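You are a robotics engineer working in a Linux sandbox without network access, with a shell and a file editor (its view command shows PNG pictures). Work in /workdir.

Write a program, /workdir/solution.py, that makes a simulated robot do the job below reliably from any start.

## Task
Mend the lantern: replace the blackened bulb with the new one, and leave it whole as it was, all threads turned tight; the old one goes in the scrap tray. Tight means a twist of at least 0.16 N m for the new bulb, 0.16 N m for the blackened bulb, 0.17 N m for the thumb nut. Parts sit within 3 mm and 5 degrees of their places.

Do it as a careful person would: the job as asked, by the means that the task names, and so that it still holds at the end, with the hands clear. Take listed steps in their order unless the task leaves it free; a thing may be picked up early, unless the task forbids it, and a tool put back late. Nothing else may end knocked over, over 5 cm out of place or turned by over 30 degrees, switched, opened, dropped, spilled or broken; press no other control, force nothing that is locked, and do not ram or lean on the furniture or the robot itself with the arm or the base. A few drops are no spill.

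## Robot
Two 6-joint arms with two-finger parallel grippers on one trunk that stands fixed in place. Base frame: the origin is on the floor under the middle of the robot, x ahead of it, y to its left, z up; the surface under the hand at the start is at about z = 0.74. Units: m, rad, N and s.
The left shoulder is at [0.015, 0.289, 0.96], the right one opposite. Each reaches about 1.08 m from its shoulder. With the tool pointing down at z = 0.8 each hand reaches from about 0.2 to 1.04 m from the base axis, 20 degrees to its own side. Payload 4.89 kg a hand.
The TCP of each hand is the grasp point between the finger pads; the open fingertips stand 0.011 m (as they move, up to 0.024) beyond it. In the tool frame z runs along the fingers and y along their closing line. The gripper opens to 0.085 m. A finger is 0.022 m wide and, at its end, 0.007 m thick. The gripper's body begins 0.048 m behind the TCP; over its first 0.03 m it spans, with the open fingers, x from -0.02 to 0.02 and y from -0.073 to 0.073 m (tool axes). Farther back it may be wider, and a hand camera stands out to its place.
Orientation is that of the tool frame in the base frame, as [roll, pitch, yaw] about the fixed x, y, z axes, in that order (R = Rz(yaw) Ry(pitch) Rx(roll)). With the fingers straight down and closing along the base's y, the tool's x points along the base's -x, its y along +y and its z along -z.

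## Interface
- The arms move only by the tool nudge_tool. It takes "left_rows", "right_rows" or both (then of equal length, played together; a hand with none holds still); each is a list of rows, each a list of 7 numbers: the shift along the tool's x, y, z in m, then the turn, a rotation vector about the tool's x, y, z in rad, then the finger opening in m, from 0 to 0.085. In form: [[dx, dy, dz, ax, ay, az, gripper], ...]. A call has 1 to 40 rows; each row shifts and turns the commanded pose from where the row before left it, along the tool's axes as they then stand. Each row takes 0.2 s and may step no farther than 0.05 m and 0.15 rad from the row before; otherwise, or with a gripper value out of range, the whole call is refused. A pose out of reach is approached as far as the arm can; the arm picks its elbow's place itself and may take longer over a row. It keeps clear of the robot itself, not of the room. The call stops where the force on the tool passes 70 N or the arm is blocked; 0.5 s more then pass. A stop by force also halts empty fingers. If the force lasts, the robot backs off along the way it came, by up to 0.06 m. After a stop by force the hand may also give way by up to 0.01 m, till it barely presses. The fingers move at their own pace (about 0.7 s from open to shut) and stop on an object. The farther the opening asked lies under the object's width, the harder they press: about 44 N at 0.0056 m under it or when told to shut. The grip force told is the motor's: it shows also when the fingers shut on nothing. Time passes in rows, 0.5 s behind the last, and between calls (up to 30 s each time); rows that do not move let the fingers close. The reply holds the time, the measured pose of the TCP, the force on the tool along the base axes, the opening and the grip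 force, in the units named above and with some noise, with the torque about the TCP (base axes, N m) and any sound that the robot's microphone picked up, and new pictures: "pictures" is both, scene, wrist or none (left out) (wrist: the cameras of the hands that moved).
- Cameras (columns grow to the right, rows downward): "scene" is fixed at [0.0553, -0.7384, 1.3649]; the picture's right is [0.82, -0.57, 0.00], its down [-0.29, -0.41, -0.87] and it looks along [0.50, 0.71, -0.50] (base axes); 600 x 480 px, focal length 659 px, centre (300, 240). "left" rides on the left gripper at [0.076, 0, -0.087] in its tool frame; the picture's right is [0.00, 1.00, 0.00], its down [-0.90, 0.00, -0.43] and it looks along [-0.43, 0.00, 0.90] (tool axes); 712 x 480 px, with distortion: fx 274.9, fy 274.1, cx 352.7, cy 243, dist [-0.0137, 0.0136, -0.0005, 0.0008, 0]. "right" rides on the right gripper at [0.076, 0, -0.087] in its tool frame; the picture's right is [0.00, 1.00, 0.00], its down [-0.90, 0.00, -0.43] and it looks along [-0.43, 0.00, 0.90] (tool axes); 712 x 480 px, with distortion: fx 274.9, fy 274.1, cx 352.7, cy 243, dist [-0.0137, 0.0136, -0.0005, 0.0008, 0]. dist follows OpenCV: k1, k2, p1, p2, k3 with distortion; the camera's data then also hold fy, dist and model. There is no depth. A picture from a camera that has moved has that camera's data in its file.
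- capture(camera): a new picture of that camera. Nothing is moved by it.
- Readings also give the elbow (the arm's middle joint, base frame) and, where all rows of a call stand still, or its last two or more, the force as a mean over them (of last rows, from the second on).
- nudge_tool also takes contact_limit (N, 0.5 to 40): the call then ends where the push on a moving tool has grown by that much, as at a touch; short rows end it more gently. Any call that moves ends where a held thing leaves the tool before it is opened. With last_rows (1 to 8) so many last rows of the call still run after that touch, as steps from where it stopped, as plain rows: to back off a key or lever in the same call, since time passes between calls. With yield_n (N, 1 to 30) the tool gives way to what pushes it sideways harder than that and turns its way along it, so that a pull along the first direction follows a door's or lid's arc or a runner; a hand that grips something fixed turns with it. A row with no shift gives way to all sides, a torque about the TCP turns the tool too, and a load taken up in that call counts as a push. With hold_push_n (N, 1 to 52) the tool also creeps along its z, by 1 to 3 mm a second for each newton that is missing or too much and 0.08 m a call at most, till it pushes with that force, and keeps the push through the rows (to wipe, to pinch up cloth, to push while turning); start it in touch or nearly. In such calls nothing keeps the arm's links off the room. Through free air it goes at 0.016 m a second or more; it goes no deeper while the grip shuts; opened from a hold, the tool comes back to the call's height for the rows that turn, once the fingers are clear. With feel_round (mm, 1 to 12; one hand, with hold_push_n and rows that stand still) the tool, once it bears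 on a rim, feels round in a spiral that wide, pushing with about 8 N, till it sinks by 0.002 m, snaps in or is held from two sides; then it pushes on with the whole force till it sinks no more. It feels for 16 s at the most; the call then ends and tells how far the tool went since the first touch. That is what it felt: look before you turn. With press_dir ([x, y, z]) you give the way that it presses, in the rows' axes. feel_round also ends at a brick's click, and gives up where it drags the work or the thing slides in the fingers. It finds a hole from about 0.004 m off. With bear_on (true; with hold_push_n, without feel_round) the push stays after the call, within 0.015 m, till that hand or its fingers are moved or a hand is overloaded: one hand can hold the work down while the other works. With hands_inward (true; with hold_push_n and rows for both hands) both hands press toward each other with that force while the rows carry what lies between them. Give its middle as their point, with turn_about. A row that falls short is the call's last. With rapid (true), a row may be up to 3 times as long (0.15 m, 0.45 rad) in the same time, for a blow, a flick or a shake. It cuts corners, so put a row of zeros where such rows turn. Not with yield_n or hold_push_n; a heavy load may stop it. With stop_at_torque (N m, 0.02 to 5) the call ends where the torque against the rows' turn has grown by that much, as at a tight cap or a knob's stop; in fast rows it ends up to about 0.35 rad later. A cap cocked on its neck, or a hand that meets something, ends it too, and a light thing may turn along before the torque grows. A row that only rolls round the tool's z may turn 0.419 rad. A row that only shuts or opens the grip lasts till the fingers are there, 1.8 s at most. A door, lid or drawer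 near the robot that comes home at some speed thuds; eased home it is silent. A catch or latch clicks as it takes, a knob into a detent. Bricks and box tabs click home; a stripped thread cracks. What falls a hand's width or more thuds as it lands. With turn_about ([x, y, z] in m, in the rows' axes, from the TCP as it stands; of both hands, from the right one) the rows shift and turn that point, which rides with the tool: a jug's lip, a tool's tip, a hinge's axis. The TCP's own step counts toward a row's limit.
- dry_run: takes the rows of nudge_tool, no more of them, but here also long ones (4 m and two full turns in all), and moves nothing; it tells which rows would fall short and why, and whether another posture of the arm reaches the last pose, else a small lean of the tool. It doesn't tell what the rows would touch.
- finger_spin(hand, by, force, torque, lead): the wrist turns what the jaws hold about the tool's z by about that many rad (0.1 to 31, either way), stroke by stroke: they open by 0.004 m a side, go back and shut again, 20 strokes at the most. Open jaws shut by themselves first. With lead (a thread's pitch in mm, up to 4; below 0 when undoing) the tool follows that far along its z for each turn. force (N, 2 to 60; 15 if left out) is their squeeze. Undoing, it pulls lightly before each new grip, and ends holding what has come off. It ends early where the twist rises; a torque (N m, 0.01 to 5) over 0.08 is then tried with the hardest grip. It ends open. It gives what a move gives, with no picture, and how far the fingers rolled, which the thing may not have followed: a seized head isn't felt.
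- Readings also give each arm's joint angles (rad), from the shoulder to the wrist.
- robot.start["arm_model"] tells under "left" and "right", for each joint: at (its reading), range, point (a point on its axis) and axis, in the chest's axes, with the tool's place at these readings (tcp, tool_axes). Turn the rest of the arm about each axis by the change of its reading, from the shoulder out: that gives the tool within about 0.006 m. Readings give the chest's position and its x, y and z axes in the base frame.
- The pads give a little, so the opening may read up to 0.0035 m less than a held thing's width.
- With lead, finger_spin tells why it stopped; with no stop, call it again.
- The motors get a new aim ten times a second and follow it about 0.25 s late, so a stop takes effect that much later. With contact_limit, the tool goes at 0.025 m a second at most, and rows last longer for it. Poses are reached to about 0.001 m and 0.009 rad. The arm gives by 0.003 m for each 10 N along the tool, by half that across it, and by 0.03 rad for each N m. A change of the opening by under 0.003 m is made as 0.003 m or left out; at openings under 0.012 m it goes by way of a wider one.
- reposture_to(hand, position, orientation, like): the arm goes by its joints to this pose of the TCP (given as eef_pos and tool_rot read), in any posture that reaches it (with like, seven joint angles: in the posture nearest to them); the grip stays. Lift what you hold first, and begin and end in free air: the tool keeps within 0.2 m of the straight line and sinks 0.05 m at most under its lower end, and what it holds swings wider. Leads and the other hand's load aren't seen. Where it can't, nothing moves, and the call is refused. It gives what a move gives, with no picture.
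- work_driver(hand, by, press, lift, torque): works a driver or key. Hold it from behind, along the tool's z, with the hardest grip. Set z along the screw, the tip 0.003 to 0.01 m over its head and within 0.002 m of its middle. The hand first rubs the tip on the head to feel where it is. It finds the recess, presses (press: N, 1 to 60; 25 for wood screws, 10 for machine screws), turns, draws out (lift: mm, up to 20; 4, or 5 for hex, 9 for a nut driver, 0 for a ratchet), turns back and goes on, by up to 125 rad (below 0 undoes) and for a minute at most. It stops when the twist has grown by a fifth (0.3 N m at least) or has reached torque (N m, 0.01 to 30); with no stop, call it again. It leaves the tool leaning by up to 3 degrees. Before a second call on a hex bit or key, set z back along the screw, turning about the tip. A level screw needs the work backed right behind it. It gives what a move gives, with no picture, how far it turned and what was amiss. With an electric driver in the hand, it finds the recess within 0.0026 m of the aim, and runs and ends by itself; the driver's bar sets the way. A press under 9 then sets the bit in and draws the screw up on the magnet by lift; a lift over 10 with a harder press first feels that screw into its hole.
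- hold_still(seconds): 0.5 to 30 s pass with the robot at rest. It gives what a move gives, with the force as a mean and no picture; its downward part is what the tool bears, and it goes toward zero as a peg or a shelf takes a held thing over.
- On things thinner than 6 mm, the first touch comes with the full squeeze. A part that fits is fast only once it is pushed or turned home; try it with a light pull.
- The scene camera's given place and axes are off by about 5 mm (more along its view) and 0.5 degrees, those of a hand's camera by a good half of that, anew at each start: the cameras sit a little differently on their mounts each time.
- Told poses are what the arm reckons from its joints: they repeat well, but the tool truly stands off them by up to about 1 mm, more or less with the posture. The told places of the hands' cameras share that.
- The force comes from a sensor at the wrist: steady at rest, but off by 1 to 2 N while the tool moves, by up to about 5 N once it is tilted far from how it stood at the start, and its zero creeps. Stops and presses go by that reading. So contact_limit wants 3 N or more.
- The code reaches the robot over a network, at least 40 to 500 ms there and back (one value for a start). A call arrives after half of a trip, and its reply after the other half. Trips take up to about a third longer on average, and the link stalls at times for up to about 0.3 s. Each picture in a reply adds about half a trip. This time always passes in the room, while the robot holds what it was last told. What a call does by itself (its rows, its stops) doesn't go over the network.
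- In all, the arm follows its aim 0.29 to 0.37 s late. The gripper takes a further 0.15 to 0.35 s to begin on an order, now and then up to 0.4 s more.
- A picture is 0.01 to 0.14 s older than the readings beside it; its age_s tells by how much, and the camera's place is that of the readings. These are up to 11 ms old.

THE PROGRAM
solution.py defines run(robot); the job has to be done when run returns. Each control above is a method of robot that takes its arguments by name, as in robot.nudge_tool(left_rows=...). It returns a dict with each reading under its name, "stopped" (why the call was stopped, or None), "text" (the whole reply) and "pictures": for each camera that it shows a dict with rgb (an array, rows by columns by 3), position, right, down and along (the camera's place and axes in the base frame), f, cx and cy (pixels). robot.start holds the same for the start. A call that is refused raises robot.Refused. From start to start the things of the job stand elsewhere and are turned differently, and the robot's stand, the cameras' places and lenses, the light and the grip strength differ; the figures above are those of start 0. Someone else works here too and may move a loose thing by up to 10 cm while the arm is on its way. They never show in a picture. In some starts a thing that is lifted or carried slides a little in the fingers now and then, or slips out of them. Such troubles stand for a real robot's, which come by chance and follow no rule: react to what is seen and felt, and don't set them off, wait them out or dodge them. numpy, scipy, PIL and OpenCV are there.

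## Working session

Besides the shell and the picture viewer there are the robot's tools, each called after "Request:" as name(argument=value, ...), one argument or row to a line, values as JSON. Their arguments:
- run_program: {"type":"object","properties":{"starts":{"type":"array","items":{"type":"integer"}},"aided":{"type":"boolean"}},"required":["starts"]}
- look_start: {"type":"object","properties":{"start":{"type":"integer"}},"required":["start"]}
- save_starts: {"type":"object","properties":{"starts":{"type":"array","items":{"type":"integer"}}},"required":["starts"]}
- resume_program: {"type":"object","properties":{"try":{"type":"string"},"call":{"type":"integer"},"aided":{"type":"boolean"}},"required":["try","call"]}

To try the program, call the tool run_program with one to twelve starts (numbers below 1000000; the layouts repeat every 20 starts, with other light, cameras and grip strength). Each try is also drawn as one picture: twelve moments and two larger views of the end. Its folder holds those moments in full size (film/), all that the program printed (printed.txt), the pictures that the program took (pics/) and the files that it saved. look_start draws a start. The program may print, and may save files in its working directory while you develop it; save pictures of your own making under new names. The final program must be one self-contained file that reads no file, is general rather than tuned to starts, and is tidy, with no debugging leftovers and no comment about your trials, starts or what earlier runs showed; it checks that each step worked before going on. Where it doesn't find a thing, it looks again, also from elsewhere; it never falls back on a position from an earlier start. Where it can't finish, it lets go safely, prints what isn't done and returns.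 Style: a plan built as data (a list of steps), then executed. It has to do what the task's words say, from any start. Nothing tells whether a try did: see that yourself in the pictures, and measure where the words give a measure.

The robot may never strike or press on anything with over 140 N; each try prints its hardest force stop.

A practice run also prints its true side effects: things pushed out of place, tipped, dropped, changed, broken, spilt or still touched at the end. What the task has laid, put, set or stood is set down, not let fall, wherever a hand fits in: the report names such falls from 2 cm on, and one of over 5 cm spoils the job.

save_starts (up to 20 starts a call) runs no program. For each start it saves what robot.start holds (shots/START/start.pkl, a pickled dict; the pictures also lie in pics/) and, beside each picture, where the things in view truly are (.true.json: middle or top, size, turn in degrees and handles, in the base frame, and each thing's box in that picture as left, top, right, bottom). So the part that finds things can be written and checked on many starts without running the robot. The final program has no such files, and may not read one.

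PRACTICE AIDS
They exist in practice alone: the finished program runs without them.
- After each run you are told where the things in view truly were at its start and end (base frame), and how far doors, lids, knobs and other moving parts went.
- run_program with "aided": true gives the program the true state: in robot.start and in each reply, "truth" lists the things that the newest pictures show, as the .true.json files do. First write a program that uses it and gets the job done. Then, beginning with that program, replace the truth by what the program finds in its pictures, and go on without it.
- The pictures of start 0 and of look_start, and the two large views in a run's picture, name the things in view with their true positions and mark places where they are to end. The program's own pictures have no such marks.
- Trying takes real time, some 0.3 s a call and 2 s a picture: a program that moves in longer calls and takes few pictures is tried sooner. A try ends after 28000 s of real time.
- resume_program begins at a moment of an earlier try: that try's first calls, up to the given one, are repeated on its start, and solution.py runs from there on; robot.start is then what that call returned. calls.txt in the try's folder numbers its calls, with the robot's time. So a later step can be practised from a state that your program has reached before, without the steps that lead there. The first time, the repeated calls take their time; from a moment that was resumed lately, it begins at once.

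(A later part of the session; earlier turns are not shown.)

```bash
cd /workdir && cat src/f_job.py
```

```text
# ---------------------------------------------------------------- the job

CAMERA_OUT = 0.076
LOOKOUTS = [(-0.12, 0.0), (-0.05, 0.16), (-0.05, -0.16), (-0.2, 0.16), (-0.2, -0.16), (0.06, 0.08), (0.06, -0.08),
            (-0.05, 0.32), (-0.05, -0.32)]
ALL_ROUND = [(0.0, 0.0, 0.0), (0.0, 0.15, 0.0), (-0.15, 0.0, 0.0), (0.0, -0.15, 0.0)]


class Job(Layout):
    """The robot at work: its looking, its handling, and the steps of the plan."""

    def __init__(self, robot):
        self.hands = {side: Hand(robot, side) for side in ("left", "right")}
        super().__init__(sum(hand.position for hand in self.hands.values()) / 2)
        self.hand, self.held = self.hands["left"], None

    # Looking.

    def use_hand_for(self, place):
        """Choose the arm for a place, and move the other out of its way."""
        side, other, away = ("left", "right", -0.65) if place[1] > 0.015 else ("right", "left", 0.65)
        self.hands[other].move(np.array([0.4, place[1] + away, 1.0]), 0.0)
        self.hand, self.pivot = self.hands[side], self.hands[side].pivot

    def look_down_on(self, place, z=0.96, yaw=0.0):
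        """A picture with the camera straight over a place, as far as the arm's reach and the leaflet allow."""
        position = at(place, z) + CAMERA_OUT * heading(yaw)
        position[0] = min(position[0], self.centre[0] + 0.11)
        position -= at(position - self.pivot, 0) * self.overreach(position) / apart(position, self.pivot)
        self.hand.travel(position, yaw, min(z, CLEAR), None if self.held else WIDE_OPEN)
        return self.hand.look()

    def survey(self):
        """A picture of the whole work place."""
        self.hand.travel(at(self.centre, 1.08) - [0.1, 0, 0], 0.0, CLEAR, WIDE_OPEN)
        return self.hand.look()

    def plan_spot(self, part):
        """Survey the bench afresh and choose a spot for a part; a nut has to leave one for the cage."""
        view = self.survey()
        self.bench = BenchMap(view, self.centre)
        if self.new_bulb.place is None:
            globe = find_part(view, NEW_BULB, self.centre, 0.3, [at(self.centre, SOCKET_TOP)])
            self.new_bulb.place = None if globe is None else at(globe, BENCH)
            note("new bulb", globe)  #dev
        if part.shape is NUT:
            self.choose_spot(self.cage)
        self.choose_spot(part)

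    def search(self, find, guess):
        """Yield the places where find(view, guess) sees a thing from above: near a guess, then all round."""
        z, short = CLEAR if self.held else 0.98, [0.035, 0, 0]
        for spot in [guess] + [self.centre + [*offset, 0] for offset in LOOKOUTS]:
            found = find(self.look_down_on(spot - short, z), spot)
            if found is not None and apart(found, spot) > 0.02:
                found = find(self.look_down_on(found - short, z), found)
            if found is not None:
                yield found

    def locate_tray(self):
        guess = self.centre + [0, -0.17, 0] if self.tray is None else self.tray
        self.tray = next(self.search(lambda view, near: find_tray(view, near, 0.13), guess), None)
        if self.tray is None:
            raise Trouble("the tray is nowhere to be seen")
        return self.tray

    def find_pose(self, part):
        """Search for a part, and see from all sides how it lies."""
        avoid = [other.place + other.shape.waist * UP for other in self.others(part) if other.shape is part.shape]
        avoid.append(at(self.centre, SOCKET_TOP))
        guess = self.centre if part.place is None else part.place
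        for waist in self.search(lambda view, near: find_part(view, part.shape, near, 0.13, avoid), guess):
            pose = read_pose([self.look_down_on(waist + offset) for offset in ALL_ROUND], part.shape, waist)
            if pose is not None:
                part.place = at(pose.waist, pose.floor)
                return pose
            avoid.append(waist)
        raise Trouble(f"the {part.name} is nowhere to be seen")

    def still_stands(self, part):
        """Whether a part stands upright where it was left; its place is set right by the look."""
        view, found = self.look_down_on(part.place), None
        if part is self.cage:
            holes = find_ear_holes(view, part.place, BENCH + EAR_THICKNESS / 2, 0.02)
            if holes is not None:
                found, part.yaw = sum(holes) / 2, part.yaw + wrap(across(*holes) - part.yaw, math.pi)
                part.yaw = part.yaw if abs(part.yaw) < MOST_YAW else wrap(part.yaw, math.pi)
        elif part is self.new_bulb:
            found = fit_globe(view, "white", part.place + GLOBE_OVER_FOOT * UP)
        else:
            top = find_nut(view, part.place + NUT_HEIGHT * UP)
            found = None if top is None or read_lean(view, top, BENCH).tilt else top
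        note("stands", part.name, None if found is None else (found - part.place) * 1000)  #dev
        if found is None or apart(found, part.place) > 0.005:
            return False
        part.place = at(found, BENCH)
        return True

    def nut_is_on(self, stud):
        view = self.look_down_on(stud.axis)
        return bool(find_discs(view, "brass", NUT_RADIUS, at(stud.axis, NUT_TOP + stud.run), 0.003, least=0.3))

    def socket_is_bare(self):
        """Whether the socket shows as a white ring round a dark hole."""
        view = self.look_down_on(self.centre)
        points = grid(at(self.centre, SOCKET_TOP), 0.02, 0.001)
        light, out = view.sample(view.mix("light"), points), np.linalg.norm(points - points[20, 20], axis=-1)
        core, ring = np.median(light[out < 0.008]), np.median(light[(out > 0.014) & (out < 0.0175)])
        note("socket", core, ring)  #dev
        return ring > 2.2 * core

    def old_bulb_is_in_tray(self):
        view = self.look_down_on(self.locate_tray() - [0.02, 0, 0])
        discs = find_discs(view, "dark", GLOBE_RADIUS, self.tray + 0.04 * UP, 0.03, least=0.6)
        note("in tray", discs)  #dev
        return bool(discs)

    def find_knob_near(self, guess):
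        """The top of the cage's knob, from two pictures, or None."""
        views = [self.look_down_on(guess + [0, aside, 0]) for aside in (-0.03, 0.03)]
        points = [find_knob(view, guess, 0.03) for view in views]
        if points[0] is None or points[1] is None:
            return None
        knob = triangulate(views, points)
        note("knob", (knob - guess) * 1000)  #dev
        return knob if -0.015 < knob[2] - guess[2] < 0.04 else None

    def cage_is_seated(self):
        knob = self.find_knob_near(at(self.centre, KNOB_TOP))
        return knob is not None and apart(knob, self.centre) < 0.003 and knob[2] < KNOB_TOP + 0.006

    def held_nut(self):
        """Where the held nut's top is, in the tool's axes."""
        hand = self.hand
        top = find_bore(hand.look(), hand.position - NUT_GRIP * UP)
        if top is None:
            raise Trouble("the nut does not sit right in the fingers")
        note("held nut", (top - hand.position) @ hand.axes * 1000)  #dev
        return (top - hand.position) @ hand.axes

    def held_cage(self):
        """The middle of the held cage's foot from the TCP, and its turn against the hand's.

        Where the cage has slid along the fingers, the apparent spacing of its ears tells by how much.
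        """
        hand = self.hand
        view = hand.look()
        holes = find_ear_holes(view, hand.position, hand.position[2] - self.cage.reach + EAR_THICKNESS / 2, 0.03)
        if holes is None:
            raise Trouble("the cage does not hang right in the fingers")
        scale = 2 * EAR_REACH / apart(*holes)
        middle = view.eye + (sum(holes) / 2 - view.eye) * (scale if abs(scale - 1) > 0.008 else 1)
        offset, turn = middle - EAR_THICKNESS / 2 * UP - hand.position, wrap(across(*holes) - hand.yaw, math.pi)
        note("held cage", offset @ hand.axes * 1000, math.degrees(turn), apart(*holes))  #dev
        return offset, turn

    def held_bulb(self):
        """The middle of the held globe from the TCP."""
        hand = self.hand
        offset = trace_held_globe(hand.look(), hand.position - GLOBE_GRIP * UP) - hand.position
        note("held bulb", offset @ hand.axes * 1000)  #dev
        return offset

    # Handling.

    def reach(self, part, position, yaw, opening, pitch=0.0):
        """Bring the open hand down to a pose at a part, stopping at a touch."""
        hand, lean = self.hand, pitched(yaw, pitch)
        part.stands = False
        if apart(hand.position, position) < 0.01 and abs(hand.yaw - yaw) < 0.05:
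            hand.move(at(position, hand.position[2]), yaw, lean, opening)
        else:
            hand.travel(at(position, max(CLEAR, position[2] + 0.03)), yaw, CLEAR, opening, lean)
        if not hand.lower(position, 6, position[2] + 0.002):
            part.blocked += (yaw,)
            raise Trouble(f"the hand met something at the {part.name}")

    def take(self, part, position, yaw):
        """Take a standing part by its top."""
        self.reach(part, position, yaw, part.opening)
        self.hand.settle(position, yaw)
        self.hand.grip(SHUT)
        if abs(self.hand.width - part.width) > 0.004:
            raise Trouble(f"the jaws did not close on the {part.name}")
        self.held, part.blocked = part, ()

    def take_as_it_lies(self, part, grip):
        self.reach(part, grip.position, grip.yaw, grip.opening, grip.pitch)
        self.hand.grip(SHUT)
        if not self.hand.holds:
            raise Trouble(f"the jaws did not close on the {part.name}")
        self.held, part.blocked = part, ()
        self.lift()

    def take_off(self, part, thread):
        """Unscrew a part and lift it off its thread."""
        thread.rise = thread.run if thread.rise is None else thread.rise
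        self.reach(part, thread.axis, thread.start(-1), thread.opening)
        unscrew(self.hand, thread)
        self.held = part
        self.lift()

    def lift(self):
        """Raise the held part gently till it is free."""
        if self.hand.move(self.hand.position + 0.03 * UP, lean=self.hand.lean, touch=12):
            raise Trouble(f"the {self.held.name} sticks")

    def carry(self, position, yaw, pitch=0.0):
        """Carry the held part to a pose, no higher than it has to go."""
        hand, part = self.hand, self.held
        past_lantern = min(apart(point, self.centre) for point in np.linspace(hand.position, position, 20)) < 0.058
        hand.travel(position, yaw, max(part.over, CLEAR * past_lantern), lean=pitched(yaw, pitch))
        if not hand.holds:
            raise Dropped(f"the {part.name} is not in the hand")

    def put_down(self, pitch=0.0):
        """Lower the held part onto its spot till it bears, and let go."""
        hand, part = self.hand, self.held
        if part.spot is None and part is self.old_bulb:
            part.spot = self.locate_tray()
        elif part.spot is None:
            self.choose_spot(part)
        try:
            self.carry(part.spot + (part.reach + 0.035) * UP, part.yaw, pitch)
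            hand.lower(part.spot + 0.005 * UP, 4)
            if hand.position[2] > part.spot[2] + part.reach + 0.012:
                raise Trouble(f"something is in the way of the {part.name}")
        except Trouble:
            self.bench.reserve(part.spot, 0.03)
            part.spot = None
            raise
        part.place, part.stands = part.spot, True
        self.let_go()

    def let_go(self):
        """Open the fingers and draw them up."""
        hand = self.hand
        hand.grip(min(WIDE_OPEN, hand.width + 0.018))
        self.held = None
        hand.move(hand.position + 0.05 * UP, lean=hand.lean)

    def stand_up(self, part, pose):
        """Carry a part that has fallen to an open spot, and raise its top as far as the hand can."""
        if part is self.cage and pose.tilt < 1:
            knob = self.find_knob_near(pose.waist + rings_of(CAGE, pose.tilt, pose.heading)[-1].mean(0))
            if knob is None:
                raise Trouble("the cage's knob does not show")
            self.take(part, knob + KNOB_GRIP * UP, 0.0)
            self.lift()
            self.choose_open_spot(part, 0.0, part.opening)
            self.put_down()
        else:
            grip = self.choose_grip(part, pose, to_turn=True)
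            self.take_as_it_lies(part, grip)
            self.choose_open_spot(part, grip.pitch + grip.turn, grip.opening)
            self.put_down(grip.pitch + grip.turn)
        part.stands = False

    def locate(self, part):
        """See that a part stands upright on the bench; where it does not, find it and stand it up."""
        for _ in range(8):
            if part.stands and self.still_stands(part):
                return
            pose = self.find_pose(part)
            part.stands = not pose.tilt and (pose.free or part is self.new_bulb)
            if not part.stands:
                self.stand_up(part, pose)
        raise Trouble(f"the {part.name} will not stand")

    def screw_in(self, part, thread):
        """Tighten a part; one that jams is taken off again for a new try."""
        if self.hand.position[2] > thread.axis[2] + 2 * thread.run:
            self.reach(part, thread.axis + thread.rise * UP, thread.start(1), thread.opening)
        self.held, part.place = None, thread.axis - part.reach * UP
        try:
            screw_home(self.hand, thread)
        except Jammed:
            self.take_off(part, thread)
            raise

    # Getting clear after a trouble.

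    def set_aside(self):
        """Put down what is still in the hand and free to go; note where anything else was let go."""
        hand, part = self.hand, self.held
        hand.rest()
        if part is not None:
            part.place = at(hand.position, BENCH)
            if hand.holds:
                self.lift()
                self.put_down()
                part.stands = False

    def back_off(self):
        """Lower whatever is still held till it bears, open the fingers, and draw the hand clear."""
        hand = self.hand
        if self.held is not None and hand.holds:
            hand.lower(at(hand.position, BENCH), 4)
        self.held = None
        hand.grip(min(WIDE_OPEN, max(hand.opening, hand.width + 0.009)))
        hand.move(hand.position + 0.03 * UP, lean=hand.lean, touch=15)
        hand.move(at(hand.position, max(CLEAR, hand.position[2])), lean=hand.lean)

    # The steps.

    def find_lantern(self):
        """Look for the lantern from high up, and choose the arm for it."""
        between = self.centre
        self.use_hand_for(between)
        for ahead, aside in ((0.5, 0.0), (0.5, 0.15), (0.5, -0.15), (0.62, 0.0), (0.38, 0.0)):
            self.hand.move(np.array([ahead, between[1] + aside, 1.08]), 0.0)
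            self.hand.camera.bench_colour = None
            nuts = find_lantern(self.hand.look(), self.hand.position + [0.1, 0, 0], 0.3)
            if nuts:
                self.centre = at((nuts[0] + nuts[1]) / 2, BENCH)
                self.use_hand_for(self.centre)
                return
        raise Trouble("the lantern is nowhere to be seen")

    def measure_lantern(self):
        """Look at the nuts and the knob from all sides; that places them and sets the camera right."""
        hand, sightings = self.hand, []
        hand.camera.bench_colour = None
        self.survey()
        view = self.look_down_on(self.centre)
        nuts = find_lantern(view, self.centre, 0.1)
        if not nuts:
            self.find_lantern()
            raise Trouble("the lantern is not where it seemed to be")
        points = {0: nuts[0], 1: nuts[1], "knob": at((nuts[0] + nuts[1]) / 2, KNOB_TOP)}
        turn = across(*nuts)

        def sight(view, *names):
            for name in names:
                point = (find_knob if name == "knob" else find_nut)(view, points[name])
                if point is not None:
                    sightings.append((view, name, view.project(point)))

        sight(view, 0, 1, "knob")
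        hand.move(at(points["knob"], CLEAR), 0.0)
        sight(hand.look(), 0, 1)
        for index, yaw in ((0, turn - math.pi / 2), (1, turn + math.pi / 2)):
            sight(self.look_down_on(points["knob"] - 0.02 * heading(yaw), 0.95, yaw), 0, 1, "knob")
            for z, swing in ((0.85, -0.55), (0.82, 0.55)):
                hand.travel(at(points[index], z), yaw + swing, CLEAR if z > 0.83 else z, opening=0.045)
                sight(hand.look(), index)
        points, misfit = calibrate(hand.camera, sightings, points)
        note("calibrated", len(sightings), misfit, points, hand.camera.error)  #dev
        if len(sightings) < 10 or misfit > 1.0:
            raise Trouble("the pictures of the lantern do not agree")
        self.place_lantern(*points.values())

    def take_nut_off(self, index):
        """Unscrew a nut and stand it on the bench."""
        nut, stud = self.nuts[index], self.studs[index]
        if stud.rise is not None or self.nut_is_on(stud):
            self.plan_spot(nut)
            self.take_off(nut, stud)
            self.put_down()
        self.locate(nut)

    def take_cage_off(self):
        """Lift the cage off the lantern, if it is on it, and stand it on the bench."""
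        seated = at(self.centre, KNOB_TOP)
        knob = None if self.cage.stands else self.find_knob_near(seated)
        if knob is not None:
            self.plan_spot(self.cage)
            knob = knob if np.linalg.norm(knob - seated) > 0.004 else seated
            self.take(self.cage, knob + KNOB_GRIP * UP, self.turn)
            self.lift()
            self.put_down()
        self.locate(self.cage)

    def scrap_old_bulb(self):
        """Unscrew the blackened bulb and set it down in the tray."""
        self.old_bulb.spot = None
        self.locate_tray()
        if self.socket.rise is not None or not self.socket_is_bare():
            self.take_off(self.old_bulb, self.socket)
            self.put_down()
        self.check_tray()

    def check_tray(self):
        """See that the blackened bulb is where it was set down in the tray; else fetch it from where it lies."""
        bulb = self.old_bulb
        if bulb.stands and self.old_bulb_is_in_tray():
            return
        bulb.spot, pose = None, self.find_pose(bulb)
        grip = self.choose_grip(bulb, pose, to_turn=False)
        self.take_as_it_lies(bulb, grip)
        bulb.spot = self.locate_tray() + 0.015 * math.sin(pose.tilt) * heading(pose.heading - grip.yaw)
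        self.put_down()
        if not self.old_bulb_is_in_tray():
            raise Trouble("the blackened bulb is not in the tray")

    def put_bulb_in(self):
        """Fetch the new bulb and screw it tight into the socket."""
        hand, bulb, socket = self.hand, self.new_bulb, self.socket
        if socket.rise is None and not self.socket_is_bare():
            socket.rise = socket.run
        if socket.rise is None:
            self.plan_spot(bulb)
            self.locate(bulb)
            expected, yaw = bulb.place + GLOBE_OVER_FOOT * UP, self.free_yaw(bulb, bulb.place)
            self.reach(bulb, expected + 0.06 * UP, yaw, bulb.opening)
            globe = fit_globe(hand.look(), "white", expected + 0.002 * UP)
            note("globe", None if globe is None else (globe - expected) * 1000)  #dev
            if globe is None or np.linalg.norm(globe - expected) > 0.012:
                raise Trouble("the new bulb is not where it was")
            self.take(bulb, globe + GLOBE_GRIP * UP, yaw)
            self.lift()
            self.carry(socket.axis + 0.035 * UP, socket.start(1))
            start_thread(hand, socket, at(self.centre, GLOBE_IN_SOCKET) - self.held_bulb())
        self.screw_in(bulb, socket)
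        if self.socket_is_bare():
            raise Trouble("the new bulb does not show in the socket")

    def put_cage_on(self):
        """Lower the cage over the bulb and the two studs."""
        hand, cage = self.hand, self.cage
        seat = at(self.centre, CAGE_SEAT)
        if cage.stands or not self.cage_is_seated():
            self.take_cage_off()
            cage.spot = cage.place
            self.take(cage, cage.place + cage.reach * UP, cage.yaw)
            self.carry(at(self.centre, cage.over), self.turn)
            for height in (0.07, 0.03, 0.024):
                offset, turn = self.held_cage()
                hand.settle(seat - offset + height * UP, self.turn - turn)
            if not hand.insert(seat - offset - 0.004 * UP, seat[2] - offset[2] + 0.003):
                raise Trouble("the cage does not go down over the studs")
            self.let_go()
            if not self.cage_is_seated():
                raise Trouble("the cage does not sit right")
        cage.place = seat

    def put_nut_on(self, index):
        """Fetch a nut and screw it tight onto its stud."""
        hand, nut, stud = self.hand, self.nuts[index], self.studs[index]
        if stud.rise is None and not nut.stands and self.nut_is_on(stud):
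            stud.rise = stud.run
        if stud.rise is None:
            self.locate(nut)
            nut.spot, nut.yaw = nut.place, self.free_yaw(nut, nut.place)
            self.reach(nut, nut.place + (NUT_HEIGHT + 0.04) * UP, nut.yaw, nut.opening)
            top = find_bore(hand.look(), nut.place + NUT_HEIGHT * UP)
            if top is None:
                raise Trouble("the nut is not where it was")
            self.take(nut, top + NUT_GRIP * UP, nut.yaw)
            taken = self.held_nut()
            self.carry(stud.axis + 0.028 * UP, stud.start(1))
            offset = self.held_nut()
            if np.linalg.norm(offset - taken) > 0.001:
                raise Trouble("the nut slid in the fingers")
            start_thread(hand, stud, at(stud.axis, NUT_TOP) - hand.axes @ offset)
        self.screw_in(nut, stud)
        hand.move(stud.axis + 0.03 * UP, stud.yaw)
        top = find_nut(hand.look(), at(stud.axis, NUT_TOP))
        note("nut on", None if top is None else (top - stud.axis) * 1000)  #dev
        if top is not None and apart(top, stud.axis) > 0.0015:
            self.take_off(nut, stud)
            raise Trouble("the nut stands over its seat")


@dataclass
class Step:
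    what: str
    action: object
    arguments: tuple = ()
    tries: int = 8


PLAN = [
    Step("find the lantern", Job.find_lantern, tries=2),
    Step("measure the lantern", Job.measure_lantern, tries=4),
    Step("take the left nut off", Job.take_nut_off, (0,)),
    Step("take the right nut off", Job.take_nut_off, (1,)),
    Step("take the cage off", Job.take_cage_off),
    Step("put the blackened bulb in the tray", Job.scrap_old_bulb),
    Step("screw the new bulb in", Job.put_bulb_in),
    Step("put the cage on", Job.put_cage_on),
    Step("screw the left nut on", Job.put_nut_on, (0,)),
    Step("screw the right nut on", Job.put_nut_on, (1,)),
    Step("see that the blackened bulb is still in the tray", Job.check_tray, tries=3),
    Step("draw the hand clear", Job.survey),
]


def succeeds(robot, what, action, *arguments):
    """Run an action; print what went wrong, if anything did."""
    try:
        action(*arguments)
    except (Trouble, robot.Refused, np.linalg.LinAlgError, cv2.error) as trouble:
        print(f"Trying to {what}: {trouble}")
        note("TROUBLE", what, ":", trouble)  #dev
        return False
    return True


def attempt(robot, job, step):
    """Do a step, getting clear and starting it again after each trouble; True once it has worked."""
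    for _ in range(step.tries):
        note("STEP", step.what)  #dev
        if succeeds(robot, step.what, step.action, job, *step.arguments):
            return True
        for _ in range(3):
            if succeeds(robot, "set aside what is held", job.set_aside):
                break
        succeeds(robot, "back off", job.back_off)
    return False


def run(robot):
    job = Job(robot)
    for number, step in enumerate(PLAN):
        if not attempt(robot, job, step):
            print("Not done: " + "; ".join(left.what for left in PLAN[number:]))
            return
    print("The lantern is mended.")
```

```bash
cd /workdir && cp dev/v3/solution.py solution.py && cat src/a_head.py src/b_see.py
```

```text
"""Mend the lantern: nuts off, cage off, change the bulb, cage on, nuts on.

One arm does the whole job and sees with its own hand camera. All lengths are in
metres, angles in radians, and places in the robot's base frame.
"""
import math
from dataclasses import dataclass

import cv2
import numpy as np
from scipy import ndimage
from scipy.optimize import least_squares
from scipy.spatial.transform import Rotation

# Sizes of the things.
BENCH = 0.74
NUT_RADIUS, NUT_BORE, NUT_HEAD, NUT_HEIGHT = 0.012, 0.0033, 0.0085, 0.014
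KNOB_RADIUS = 0.011
CAGE_HEIGHT, EAR_THICKNESS, EAR_REACH = 0.108, 0.005, 0.062
GLOBE_RADIUS, GLOBE_OVER_FOOT = 0.0225, 0.0515

# Heights on the whole lantern.
CAGE_SEAT = BENCH + 0.030
NUT_TOP = CAGE_SEAT + EAR_THICKNESS + NUT_HEIGHT
KNOB_TOP = CAGE_SEAT + CAGE_HEIGHT
SOCKET_TOP = CAGE_SEAT + 0.02
GLOBE_IN_SOCKET = CAGE_SEAT + GLOBE_OVER_FOOT
TRAY_FLOOR, TRAY_RIM, HOLDER_TOP = BENCH + 0.004, BENCH + 0.034, BENCH + 0.02

# Each colour's shades: log(R/G) and log(B/G) against the bench's, their spreads, and the least brightness.
COLOURS = {
    "bench": [(0.0, 0.0, 0.05, 0.07, 0.40)],
    "tape": [(0.04, -0.32, 0.06, 0.32, 0.50)],
    "red": [(0.86, -0.35, 0.35, 0.45, 0.08), (0.45, -0.02, 0.20, 0.17, 0.45)],
    "brass": [(0.20, -0.78, 0.17, 0.36, 0.12), (0.05, -0.40, 0.15, 0.30, 1.35)],
    "yellow": [(0.17, -1.45, 0.17, 0.50, 0.20), (0.20, -2.80, 0.25, 1.20, 0.20)],
    "white": [(-0.07, 0.11, 0.06, 0.08, 0.55)],
    "dark": [(0.06, 0.06, 0.16, 0.18, 0.05)],
}
# Channel mixes that show one colour and hide its neighbours; they place an edge without bias.
MIXES = {"red": (1.0, -1.0, 0.0), "brass": (-0.28, 1.63, -1.35), "white": (-1.0, 0.0, 1.0),
         "light": (0.5, 0.5, 0.0), "dark": (-0.5, -0.5, 0.0)}

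UP = np.array([0.0, 0.0, 1.0])


@dataclass(frozen=True)
class Shape:
    """How a round part looks and lies."""
    colour: str
    outline: tuple  # pairs of height over its foot and radius
    rests: tuple    # the tilts, in degrees, at which it lies still
    waist: float    # the height on its axis at which it is taken when it has fallen over
    radius: float   # at the waist


BULB_OUTLINE = ((0.0, 0.006), (0.004, 0.0125), (0.022, 0.0135)) + tuple(
    (GLOBE_OVER_FOOT + GLOBE_RADIUS * math.sin(angle), GLOBE_RADIUS * math.cos(angle))
    for angle in np.radians([-40, -15, 10, 35, 60, 88]))
NUT = Shape("brass", ((0.0, 0.006), (0.0055, 0.006), (0.0055, NUT_RADIUS), (NUT_HEIGHT, NUT_RADIUS)),
            (0, 36, 90, 180), NUT_HEIGHT - NUT_HEAD / 2, NUT_RADIUS)
CAGE = Shape("red", ((0.0, 0.039), (0.005, 0.039), (0.005, 0.034), (0.068, 0.034), (0.086, 0.024),
                     (0.093, KNOB_RADIUS), (CAGE_HEIGHT, KNOB_RADIUS)), (0, 25, 95), 0.042, 0.034)
NEW_BULB = Shape("white", BULB_OUTLINE, (0, 77, 180), GLOBE_OVER_FOOT, GLOBE_RADIUS)
OLD_BULB = Shape("dark", BULB_OUTLINE, (0, 77, 180), GLOBE_OVER_FOOT, GLOBE_RADIUS)


class Trouble(Exception):
    """A step did not work out."""


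def at(place, z):
    """The point at height z over a place."""
    return np.array([place[0], place[1], z], float)


def heading(angle):
    return np.array([math.cos(angle), math.sin(angle), 0.0])


def apart(a, b):
    """Distance between two places, seen from above."""
    return math.hypot(a[0] - b[0], a[1] - b[1])


def wrap(angle, period=2 * math.pi):
    return (angle + period / 2) % period - period / 2


def across(left, right):
    """The yaw at which the fingers close along the line between two places."""
    return math.atan2(right[0] - left[0], left[1] - right[1])

# ---------------------------------------------------------------- seeing

def bench_colour(rgb):
    """The commonest warm, bright colour in the part of a survey that shows the front of the bench."""
    height, width = rgb.shape[:2]
    middle = rgb[height // 5:height // 2, width // 4:width * 3 // 4]
    pixels = cv2.blur(middle.astype(np.float32), (5, 5))[::3, ::3].reshape(-1, 3) + 1
    tint = np.log(pixels[:, [0, 2]] / pixels[:, [1]])
    warmth = tint[:, 0] - tint[:, 1]
    weights = np.clip((warmth - 0.08) / 0.1, 0, 1) * (warmth < 0.45) * (tint[:, 0] > -0.03) * pixels[:, 1] ** 2
    counts, r, b = np.histogram2d(*tint.T, bins=100, range=[[-0.5, 0.5], [-0.5, 0.5]], weights=weights + 1e-6)
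    i, j = np.unravel_index(ndimage.gaussian_filter(counts, 1.5).argmax(), counts.shape)
    near = np.hypot(tint[:, 0] - r[i] - 0.005, tint[:, 1] - b[j] - 0.005) < 0.035
    return np.average(pixels, axis=0, weights=near * weights + 1e-6)


class Camera:
    """A hand camera: its told seat on the tool, the error of that seat, and the bench's colour in it."""

    def __init__(self, picture, tool_position, tool_axes):
        self.seat = (picture["position"] - tool_position) @ tool_axes
        self.axes = np.array([picture[axis] for axis in ("right", "down", "along")]) @ tool_axes
        self.error = np.zeros(6)
        self.bench_colour = None


class View:
    """A picture, with the geometry to go between its pixels and the room."""

    def __init__(self, picture, camera, tool_position, tool_axes):
        self.picture, self.camera = picture, camera
        self.tool_position, self.tool_axes = tool_position, tool_axes
        if camera.bench_colour is None:
            camera.bench_colour = bench_colour(picture["rgb"])
        self.rgb = (picture["rgb"] / camera.bench_colour).astype(np.float32)
        self._shades = {}

    def pose(self, error=None):
        """The camera's place, and its axes as rows."""
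        error = self.camera.error if error is None else error
        axes = Rotation.from_rotvec(error[3:]).as_matrix() @ self.camera.axes @ self.tool_axes.T
        return self.tool_position + self.tool_axes @ (self.camera.seat + error[:3]), axes

    @property
    def eye(self):
        return self.pose()[0]

    def project(self, points, error=None):
        eye, axes = self.pose(error)
        local = (np.asarray(points) - eye) @ axes.T
        depth = np.maximum(local[..., 2], 1e-3)
        x, y = np.clip(local[..., 0] / depth, -2, 2), np.clip(local[..., 1] / depth, -2, 2)
        k1, k2, p1, p2, k3 = self.picture.get("dist", np.zeros(5))
        rr = x * x + y * y
        gain = 1 + rr * (k1 + rr * (k2 + rr * k3))
        u = x * gain + 2 * p1 * x * y + p2 * (rr + 2 * x * x)
        v = y * gain + p1 * (rr + 2 * y * y) + 2 * p2 * x * y
        f = self.picture["f"]
        return np.stack([f * u + self.picture["cx"], self.picture.get("fy", f) * v + self.picture["cy"]], -1)

    def shows(self, point, radius):
        """Whether a level disc lies wholly in the picture."""
        pixels = self.project(grid(point, radius, radius))
        return bool(((pixels > 2) & (pixels < np.array(self.rgb.shape[1::-1]) - 3)).all())

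    def slide(self, point, z):
        """Where the line of sight through a point passes the height z."""
        eye = self.eye
        return eye + (point - eye) * (z - eye[2]) / (point[..., 2:] - eye[2])

    def colour(self, name):
        """How well each pixel fits a named colour, from 0 to 1."""
        if name not in self._shades:
            red, green, blue = cv2.split(cv2.GaussianBlur(self.rgb, (0, 0), 0.9) + 0.01)
            fit = self.glare() if name == "brass" else 0 * green
            for r, b, r_spread, b_spread, least in COLOURS[name]:
                off = ((np.log(red / green) - r) / r_spread) ** 2 + ((np.log(blue / green) - b) / b_spread) ** 2
                fit = np.maximum(fit, np.clip(1.5 - off, 0, 1) * np.clip(4 * green / least - 3, 0, 1))
            self._shades[name] = fit * np.clip((0.62 - green) / 0.15, 0, 1) if name == "dark" else fit
        return self._shades[name]

    def bare_bench(self):
        return np.maximum(self.colour("bench"), self.colour("tape"))

    def mix(self, name):
        mixed = self.rgb @ np.array(MIXES[name], np.float32)
        return np.maximum(mixed, self.glare()) if name == "brass" else mixed

    def glare(self):
        """Where a lamp's mirror image has washed out the colour, as it does on brass."""
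        brightest = min(255.0, 1.55 * float(self.camera.bench_colour[:2].mean()))
        return np.clip((self.picture["rgb"][..., :2].mean(2, dtype=np.float32) / brightest - 0.86) / 0.09, 0, 1)

    def sample(self, image, points):
        """The image's values where a two-dimensional array of points shows; zero out of view."""
        pixels = self.project(points).astype(np.float32)
        return cv2.remap(image.astype(np.float32), pixels[..., 0], pixels[..., 1], cv2.INTER_LINEAR)


def grid(centre, half, step):
    """A level square of points."""
    ticks = np.arange(-half, half + step / 2, step)
    x, y = np.meshgrid(ticks, ticks, indexing="ij")
    return np.stack([x, y, 0 * x], -1) + centre


def ring_mean(image, inner, outer):
    """The mean over a ring round each cell; radii in cells."""
    ticks = np.arange(-math.ceil(outer), math.ceil(outer) + 1)
    distance = np.hypot(*np.meshgrid(ticks, ticks))
    kernel = ((distance >= inner) & (distance <= outer)).astype(np.float32)
    return cv2.filter2D(image, -1, kernel / kernel.sum(), borderType=cv2.BORDER_CONSTANT)


def triangulate(views, points):
    """The point nearest to the lines of sight through points found in several views."""
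    rays = [(point - view.eye) / np.linalg.norm(point - view.eye) for view, point in zip(views, points)]
    flatten = [np.eye(3) - np.outer(ray, ray) for ray in rays]
    return np.linalg.solve(sum(flatten), sum(matrix @ view.eye for matrix, view in zip(flatten, views)))


def find_discs(view, colour, radius, centre, half, least=0.5):
    """Round patches of a colour and size on the level of centre, as (score, point), best first."""
    step = radius / 8
    points = grid(centre, half + 2 * radius, step)
    patch = view.sample(view.colour(colour), points)
    score = ring_mean(patch, 2.5, 7) - ring_mean(patch, 11, 15)
    score = cv2.GaussianBlur(score, (0, 0), 1.0)
    peaks = (score == ndimage.maximum_filter(score, 13)) & (score > least)
    found = [(float(s), p) for s, p in zip(score[peaks], points[peaks]) if apart(p, centre) < half * 1.42]
    return sorted(found, key=lambda item: -item[0])


def fit_rim(view, colour, centre, radius, depth=0.0, axes=None, use=None, sign=1, reach=0.004):
    """Fit a circle to a coloured thing's outline and return its middle, radius and the share that fits.

    The circle lies level, or along the two given axes. With a depth it is the top of a cylinder
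    whose side wall shows too. use(directions) picks the parts of the rim to go by; sign -1 fits a hole.
    """
    axes = np.eye(3)[:2] if axes is None else np.asarray(axes)
    normal = np.cross(axes[0], axes[1])
    angles = np.linspace(0, 2 * math.pi, 72, endpoint=False)
    flat = np.stack([np.cos(angles), np.sin(angles)], 1)
    if use is not None:
        flat = flat[use(flat @ axes)]
    outward, eye = flat @ axes, view.eye
    design = np.column_stack([flat, np.ones(len(flat))])
    fine = view.mix(colour)
    coarse = view.colour(colour) if colour in COLOURS else fine
    centre, share = np.array(centre, float), 0.0
    pixel = max(0.0005, np.linalg.norm(centre - eye) / view.picture["f"])
    passes = (coarse, reach), (coarse, max(reach / 2, 2 * pixel)), (fine, 2.2 * pixel), (fine, 1.8 * pixel)
    for image, span in passes:
        rim = centre + radius * outward
        if depth:
            lower = rim - depth * normal - eye
            lower = eye + lower * ((centre - eye) @ normal) / (lower @ normal)[:, None]
            rim = np.where((((lower - rim) * outward).sum(1) > 0)[:, None], lower, rim)
        steps = np.linspace(-span - 2 * pixel, span + 2 * pixel, 81)
        pitch = steps[1] - steps[0]
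        profiles = view.sample(image, rim[:, None] + steps[None, :, None] * outward[:, None])
        fall = -sign * ndimage.gaussian_filter1d(profiles, 0.7 * pixel / pitch, axis=1, order=1, mode="nearest")
        fall[:, abs(steps) > span] = 0
        offsets, strength = steps[fall.argmax(1)], fall.max(1)
        valid = (strength > 0.25 * np.percentile(strength, 75)) & (abs(offsets) < span - pitch)
        weights, shift = valid.astype(float), np.zeros(3)
        for tolerance in np.geomspace(2 * span, max(1.2 * pixel, span / 3), 6):
            weighted = design.T * weights
            shift = np.linalg.solve(weighted @ design + np.diag([0.1, 0.1, 0.5]), weighted @ offsets)
            weights = valid * np.clip(1 - ((offsets - design @ shift) / tolerance) ** 2, 0, 1) ** 2
        centre, radius, share = centre + shift[:2] @ axes, radius + shift[2], float(np.mean(weights > 0.2))
    return centre, radius, share


def find_nut(view, guess, half=0.012):
    """The middle of the top of the nut nearest to a guess, or None."""
    found = find_discs(view, "brass", NUT_RADIUS, guess, half)
    for _, point in sorted(found, key=lambda item: apart(item[1], guess)):
        sight = point - view.eye
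        point = point + at(sight, 0) * NUT_HEAD / 2 / abs(sight[2])
        top, radius, share = fit_rim(view, "brass", point, NUT_RADIUS, depth=NUT_HEAD)
        if share > 0.5 and abs(radius - NUT_RADIUS) < 0.0015 and view.shows(top, radius):
            return top
    return None


def darkest_mouth(view, guess, half):
    """The point near a guess that looks most like the dark mouth of a nut's bore, and how clearly."""
    points = grid(guess, half + NUT_RADIUS, 0.0004)
    light = view.sample(view.mix("light"), points)
    face = ring_mean(light, 11, 20)
    uneven = np.sqrt(np.maximum(ring_mean(light ** 2, 11, 20) - face ** 2, 0))
    score = (face - ring_mean(light, 0, 7) - uneven) / (face + 0.05)
    score[np.linalg.norm(points - guess, axis=-1) > half] = -1
    return points.reshape(-1, 3)[score.argmax()], score.max()


def find_bore(view, guess, half=0.006):
    """The middle of a loose nut's top, told by the mouth of its bore, or None."""
    mouth, contrast = darkest_mouth(view, guess, half)
    mouth, radius, share = fit_rim(view, "light", mouth, NUT_BORE, sign=-1, reach=0.0012)
    return mouth if contrast > 0.12 and share > 0.6 and abs(radius - NUT_BORE) < 0.0007 else None


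def find_knob(view, guess, half=0.012):
    """The middle of the top of the cage's knob, seen from nearly straight above, or None."""
    for _, point in find_discs(view, "red", KNOB_RADIUS, guess, half, least=0.4):
        top, radius, share = fit_rim(view, "red", point, KNOB_RADIUS, depth=0.012)
        if share > 0.4 and abs(radius - KNOB_RADIUS) < 0.002:
            return top
    return None


def find_lantern(view, centre, half):
    """The two nuts of the whole lantern, the left one first, or None.

    Only the real lantern has brass discs of this size and spacing, red ears between them and a knob
    at the right height; the printed ones on the leaflet do not fit.
    """
    discs = find_discs(view, "brass", NUT_RADIUS, at(centre, NUT_TOP), half, least=0.45)[:12]
    best, best_score = None, 0.0
    for score_a, a in discs:
        for score_b, b in discs:
            if a[1] <= b[1] or abs(apart(a, b) - 2 * EAR_REACH) > 0.007:
                continue
            middle = (a + b) / 2
            knob = view.sample(view.colour("red"), grid(at(middle, KNOB_TOP - 0.003), 0.005, 0.001)).mean()
            flanks = [grid(at(middle + (nut - middle) * 1.55, BENCH), 0.03, 0.003) for nut in (a, b)]
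            on_bench = max(view.sample(view.colour("bench"), flank).mean() for flank in flanks)
            score = score_a * score_b * knob * min(1.0, 4 * on_bench)
            if score > max(best_score, 0.15):
                best, best_score = [a, b], score
    return best


def calibrate(camera, sightings, points):
    """Find the mount's error and the true places of fixed points from their pixels in many views.

    sightings are (view, name, pixel); points maps each name to a first guess at its known height.
    Returns the better points and the typical misfit in pixels.
    """
    names = list(points)
    first = np.array([points[name] for name in names])

    def misfit(values):
        error, shifts = values[:6], values[6:].reshape(-1, 3)
        pixels = [view.project(first[names.index(name)] + shifts[names.index(name)], error) - pixel
                  for view, name, pixel in sightings]
        return np.concatenate([np.ravel(pixels) / 0.3, error[:3] / 0.004, error[3:] / 0.008, shifts[:, 2] / 0.0003])

    start = np.concatenate([camera.error, np.zeros(3 * len(names))])
    result = least_squares(misfit, start, loss="soft_l1", f_scale=1.5, x_scale=0.001)
    camera.error = result.x[:6]
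    better = {name: at(point, points[name][2]) for name, point in zip(names, first + result.x[6:].reshape(-1, 3))}
    return better, 0.3 * float(np.sqrt(np.mean(result.fun[:2 * len(sightings)] ** 2)))


def find_ear_holes(view, middle, z, half):
    """The two holes of the cage's ears near a place, or None."""
    step = 0.0005
    points = grid(at(middle, z), EAR_REACH + half + 0.01, step)
    patch = view.sample(view.mix("red"), points)
    ring = ring_mean(patch, 9, 13)
    score = (ring - ring_mean(patch, 0, 6)) / (abs(ring) + 0.03)
    score *= ring_mean(view.sample(view.colour("red"), points), 10, 13) > 0.75
    peaks = (score == ndimage.maximum_filter(score, 15)) & (score > 0.35)
    holes = sorted(zip(score[peaks], points[peaks]), key=lambda item: -item[0])[:40]
    pairs = [(score_a + score_b, a, b) for i, (score_a, a) in enumerate(holes) for score_b, b in holes[:i]
             if abs(apart(a, b) - 2 * EAR_REACH) < 0.008 and apart((a + b) / 2, middle) < half]
    if not pairs:
        return None
    _, a, b = max(pairs, key=lambda item: item[0])
    return [fit_rim(view, "red", hole, 0.0031, sign=-1, reach=0.0016)[0] for hole in (a, b)]


def fit_globe(view, colour, guess):
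    """The middle of a bulb's globe, its distance taken from its apparent size, or None."""
    sight = (guess - view.eye) / np.linalg.norm(guess - view.eye)
    sideways = np.cross(sight, view.pose()[1][1])
    sideways /= np.linalg.norm(sideways)
    neck = sight * sight[2] - UP
    centre, radius, share = fit_rim(view, colour, guess, GLOBE_RADIUS, axes=[sideways, np.cross(sight, sideways)],
                                    use=lambda outward: outward @ neck < 0.4, reach=0.007)
    if share < 0.4 or abs(radius - GLOBE_RADIUS) > 0.005:
        return None
    ray = centre - view.eye
    return view.eye + ray * GLOBE_RADIUS / radius * math.hypot(1, radius / np.linalg.norm(ray))


def trace_held_globe(view, guess):
    """The middle of a globe between the fingers, by those arcs of its outline that the pads do not shade."""
    red, green, blue = cv2.split(np.log(cv2.GaussianBlur(view.rgb, (0, 0), 0.9) + 0.05))
    image = np.dstack([green, 5 * (blue - red)])
    angles = np.radians(np.concatenate([np.arange(26, 58, 2), np.arange(124, 156, 2), np.arange(222, 320, 3)]))
    best = np.array(guess, float)
    for span in (0.01, 0.0012):
        ticks = np.linspace(-span, span, 41)
        centres = best + np.stack(np.meshgrid(ticks, 0.0, ticks), -1).reshape(-1, 3) @ view.tool_axes.T
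        rays = centres - view.eye
        distance = np.linalg.norm(rays, axis=1, keepdims=True)
        sideways = np.cross(rays, view.pose()[1][1])
        sideways /= np.linalg.norm(sideways, axis=1, keepdims=True)
        upward = np.cross(rays / distance, sideways)
        outward = sideways[:, None] * np.cos(angles)[:, None] + upward[:, None] * np.sin(angles)[:, None]
        radius = (GLOBE_RADIUS / np.sqrt(1 - (GLOBE_RADIUS / distance) ** 2))[..., None]
        inside, outside = (view.sample(image, centres[:, None] + outward * (radius + gap)) for gap in (-0.0006, 0.0006))
        best = centres[np.sqrt(np.linalg.norm(inside - outside, axis=-1)).mean(1).argmax()]
    return best


def find_tray(view, guess, half):
    """The middle of the yellow tray's floor, or None."""
    step = 0.002
    points = grid(at(guess, TRAY_RIM), half + 0.1, step)
    yellow = ndimage.binary_closing(view.sample(view.colour("yellow"), points) > 0.4, iterations=2)
    labels, count = ndimage.label(ndimage.binary_opening(ndimage.binary_fill_holes(yellow), iterations=2))
    if not count:
        return None
    cells = np.argwhere(labels == 1 + np.bincount(labels.ravel())[1:].argmax())
    middle, sides, _ = cv2.minAreaRect(cells.astype(np.float32))
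    note("tray", sorted(round(side * step, 3) for side in sides))  #dev
    if min(sides) * step < 0.07:
        return None
    return at(points[0, 0] + at(middle, 0) * step, TRAY_FLOOR)


@dataclass
class Pose:
    """How a part lies: its waist, the height that it rests on, its tilt, and the heading that its top leans to."""
    waist: np.ndarray
    floor: float
    tilt: float
    heading: float
    free: bool = False  # whether it has bare bench all round it


def rings_of(shape, tilt, turn=0.0):
    """Rings of points round a tilted part, from its waist."""
    angles = np.linspace(0, 2 * math.pi, 24, endpoint=False)
    rings = [np.stack([radius * np.cos(angles), radius * np.sin(angles), 0 * angles + height - shape.waist], 1)
             for height, radius in shape.outline]
    return np.array(rings) @ Rotation.from_euler("yz", [tilt, turn]).as_matrix().T


def silhouette(view, rings, middle, step, half):
    """What a part hides of the level of middle, on a grid of 2 * half + 1 cells a side."""
    cells = ((view.slide(rings, middle[2]) - middle)[..., 1::-1] / step + half) * 3 + 1
    image = np.zeros((6 * half + 3, 6 * half + 3), np.float32)
    for pair in zip(cells, cells[1:]):
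        cv2.fillConvexPoly(image, cv2.convexHull(np.rint(np.concatenate(pair)).astype(np.int32)), 1.0)
    return cv2.resize(image, (2 * half + 1, 2 * half + 1), interpolation=cv2.INTER_AREA)


def fit_pose(views, shape, guess, floor, turns=72):
    """The resting pose near a guess whose silhouettes fit best, and for each view how well, from 0 to 1."""
    size = shape.outline[-1][0] / 2 + shape.radius
    step, half, reach = size / 32, 40, 24
    poses = [(math.radians(tilt), turn) for tilt in shape.rests
             for turn in np.linspace(-math.pi, math.pi, turns if tilt % 180 else 1, endpoint=False)]
    middle = at(guess, floor + shape.radius)
    for _ in range(2):
        points = grid(middle, (half + reach) * step, step)
        patches = [view.sample(view.colour(shape.colour), points) for view in views]
        patches = [np.maximum(patch, ndimage.binary_fill_holes(ndimage.binary_closing(patch > 0.4)))
                   for patch in patches]
        candidates = []
        for tilt, turn in poses:
            rings = rings_of(shape, tilt, turn)
            waist = at(middle, floor - rings[..., 2].min())
            shades = [silhouette(view, waist + rings, middle, step, half) for view in views]
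            gain = sum(cv2.matchTemplate(2 * patch - 1, shade, cv2.TM_CCORR) for patch, shade in zip(patches, shades))
            cell = np.array(np.unravel_index(gain.argmax(), gain.shape))
            pose = Pose(waist + at(cell - reach, 0) * step, floor, tilt, turn)
            candidates.append((gain.max(), pose, shades, cell))
        _, pose, shades, (i, j) = max(candidates, key=lambda candidate: candidate[0])
        middle = pose.waist
    fits = []
    for patch, shade in zip(patches, shades):
        patch = patch[i:i + 2 * half + 1, j:j + 2 * half + 1]
        border = ndimage.binary_dilation(shade > 0, iterations=6) & (shade == 0)
        fits.append((patch * shade).sum() / shade.sum() - patch[border].mean())
    return pose, np.array(fits)


def find_part(view, shape, guess, half, avoid=()):
    """The waist of the part nearest to a guess, leaving aside what hides the points to avoid, or None."""
    middle = at(guess, BENCH + shape.radius)
    discs = find_discs(view, shape.colour, shape.radius * 1.1, middle, half, least=0.2)[:12]
    for _, point in sorted(discs, key=lambda item: apart(item[1], guess)):
        pose, fits = fit_pose([view], shape, point, BENCH, turns=12)
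        if fits[0] > 0.65 and all(apart(pose.waist, view.slide(other, pose.waist[2])) > 0.02 for other in avoid):
            return pose.waist
    return None


def read_pose(views, shape, guess):
    """How a part lies, from views all round it, the first from straight above; None where they disagree."""
    around = views[0].sample(views[0].colour("yellow"), grid(at(guess, TRAY_FLOOR), 2 * shape.radius, 0.002))
    floors = (TRAY_FLOOR,) if around.mean() > 0.4 else (BENCH, HOLDER_TOP) if shape is NUT else (BENCH,)
    pose, fits = max((fit_pose(views, shape, guess, floor) for floor in floors), key=lambda fit: fit[1].sum())
    clear = [view for view, fit in zip(views, fits) if fit > 0.85 * np.median(fits)]
    if len(clear) < 3:
        return None
    pose, fits = fit_pose(clear, shape, pose.waist, pose.floor)
    note("pose", pose.waist * 1000, pose.floor, round(math.degrees(pose.tilt)), round(math.degrees(pose.heading)), fits)  #dev
    if fits.min() < 0.6:
        return None
    if shape is NUT and pose.tilt < 1:
        pose = read_lean(views[0], pose.waist, pose.floor)
    pose.free = lies_free(views[0], shape, pose.waist)
    return pose


def read_lean(view, guess, floor):
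    """The pose of a nut that looks upright from above: where it leans on its rim, its bore is off the middle."""
    top = fit_rim(view, "brass", at(guess, floor + NUT_HEIGHT), NUT_RADIUS, depth=NUT_HEAD)[0]
    off = darkest_mouth(view, top, 0.0048)[0] - top
    note("bore off", off * 1000)  #dev
    tilt = math.radians(NUT.rests[1]) if np.linalg.norm(off) > 0.0016 else 0.0
    return Pose(at(top, floor + NUT.waist), floor, tilt, math.atan2(off[1], off[0]))


def lies_free(view, shape, place):
    """Whether there is bare bench all round a standing part that is seen from above."""
    inner = 1.4 * shape.radius
    points = grid(at(place, BENCH), inner + 0.014, 0.001)
    out = np.linalg.norm((points - place)[..., :2], axis=-1)
    share = np.mean(view.sample(view.bare_bench(), points)[(out > inner) & (out < inner + 0.014)] > 0.3)
    note("free", share)  #dev
    return share > (0.6 if shape is CAGE else 0.9)


class BenchMap:
    """How far each place of the bench is from anything that is not bare bench."""
    STEP, HALF = 0.004, 0.32

    def __init__(self, view, centre):
        self.points = grid(at(centre, BENCH), self.HALF, self.STEP)
        bare = view.sample(view.bare_bench(), self.points) > 0.3
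        taken = ndimage.binary_opening(~bare, np.ones((2, 2)))
        self.room = ndimage.distance_transform_edt(np.pad(~taken, 1))[1:-1, 1:-1] * self.STEP

    def distance(self, place):
        return np.linalg.norm(self.points[..., :2] - np.asarray(place)[:2], axis=-1)

    def reserve(self, place, radius):
        self.room = np.minimum(self.room, self.distance(place) - radius)

    def room_at(self, places):
        cells = np.moveaxis(np.atleast_2d(places) - self.points[0, 0], -1, 0)[:2] / self.STEP
        return ndimage.map_coordinates(self.room, cells, order=1)
```

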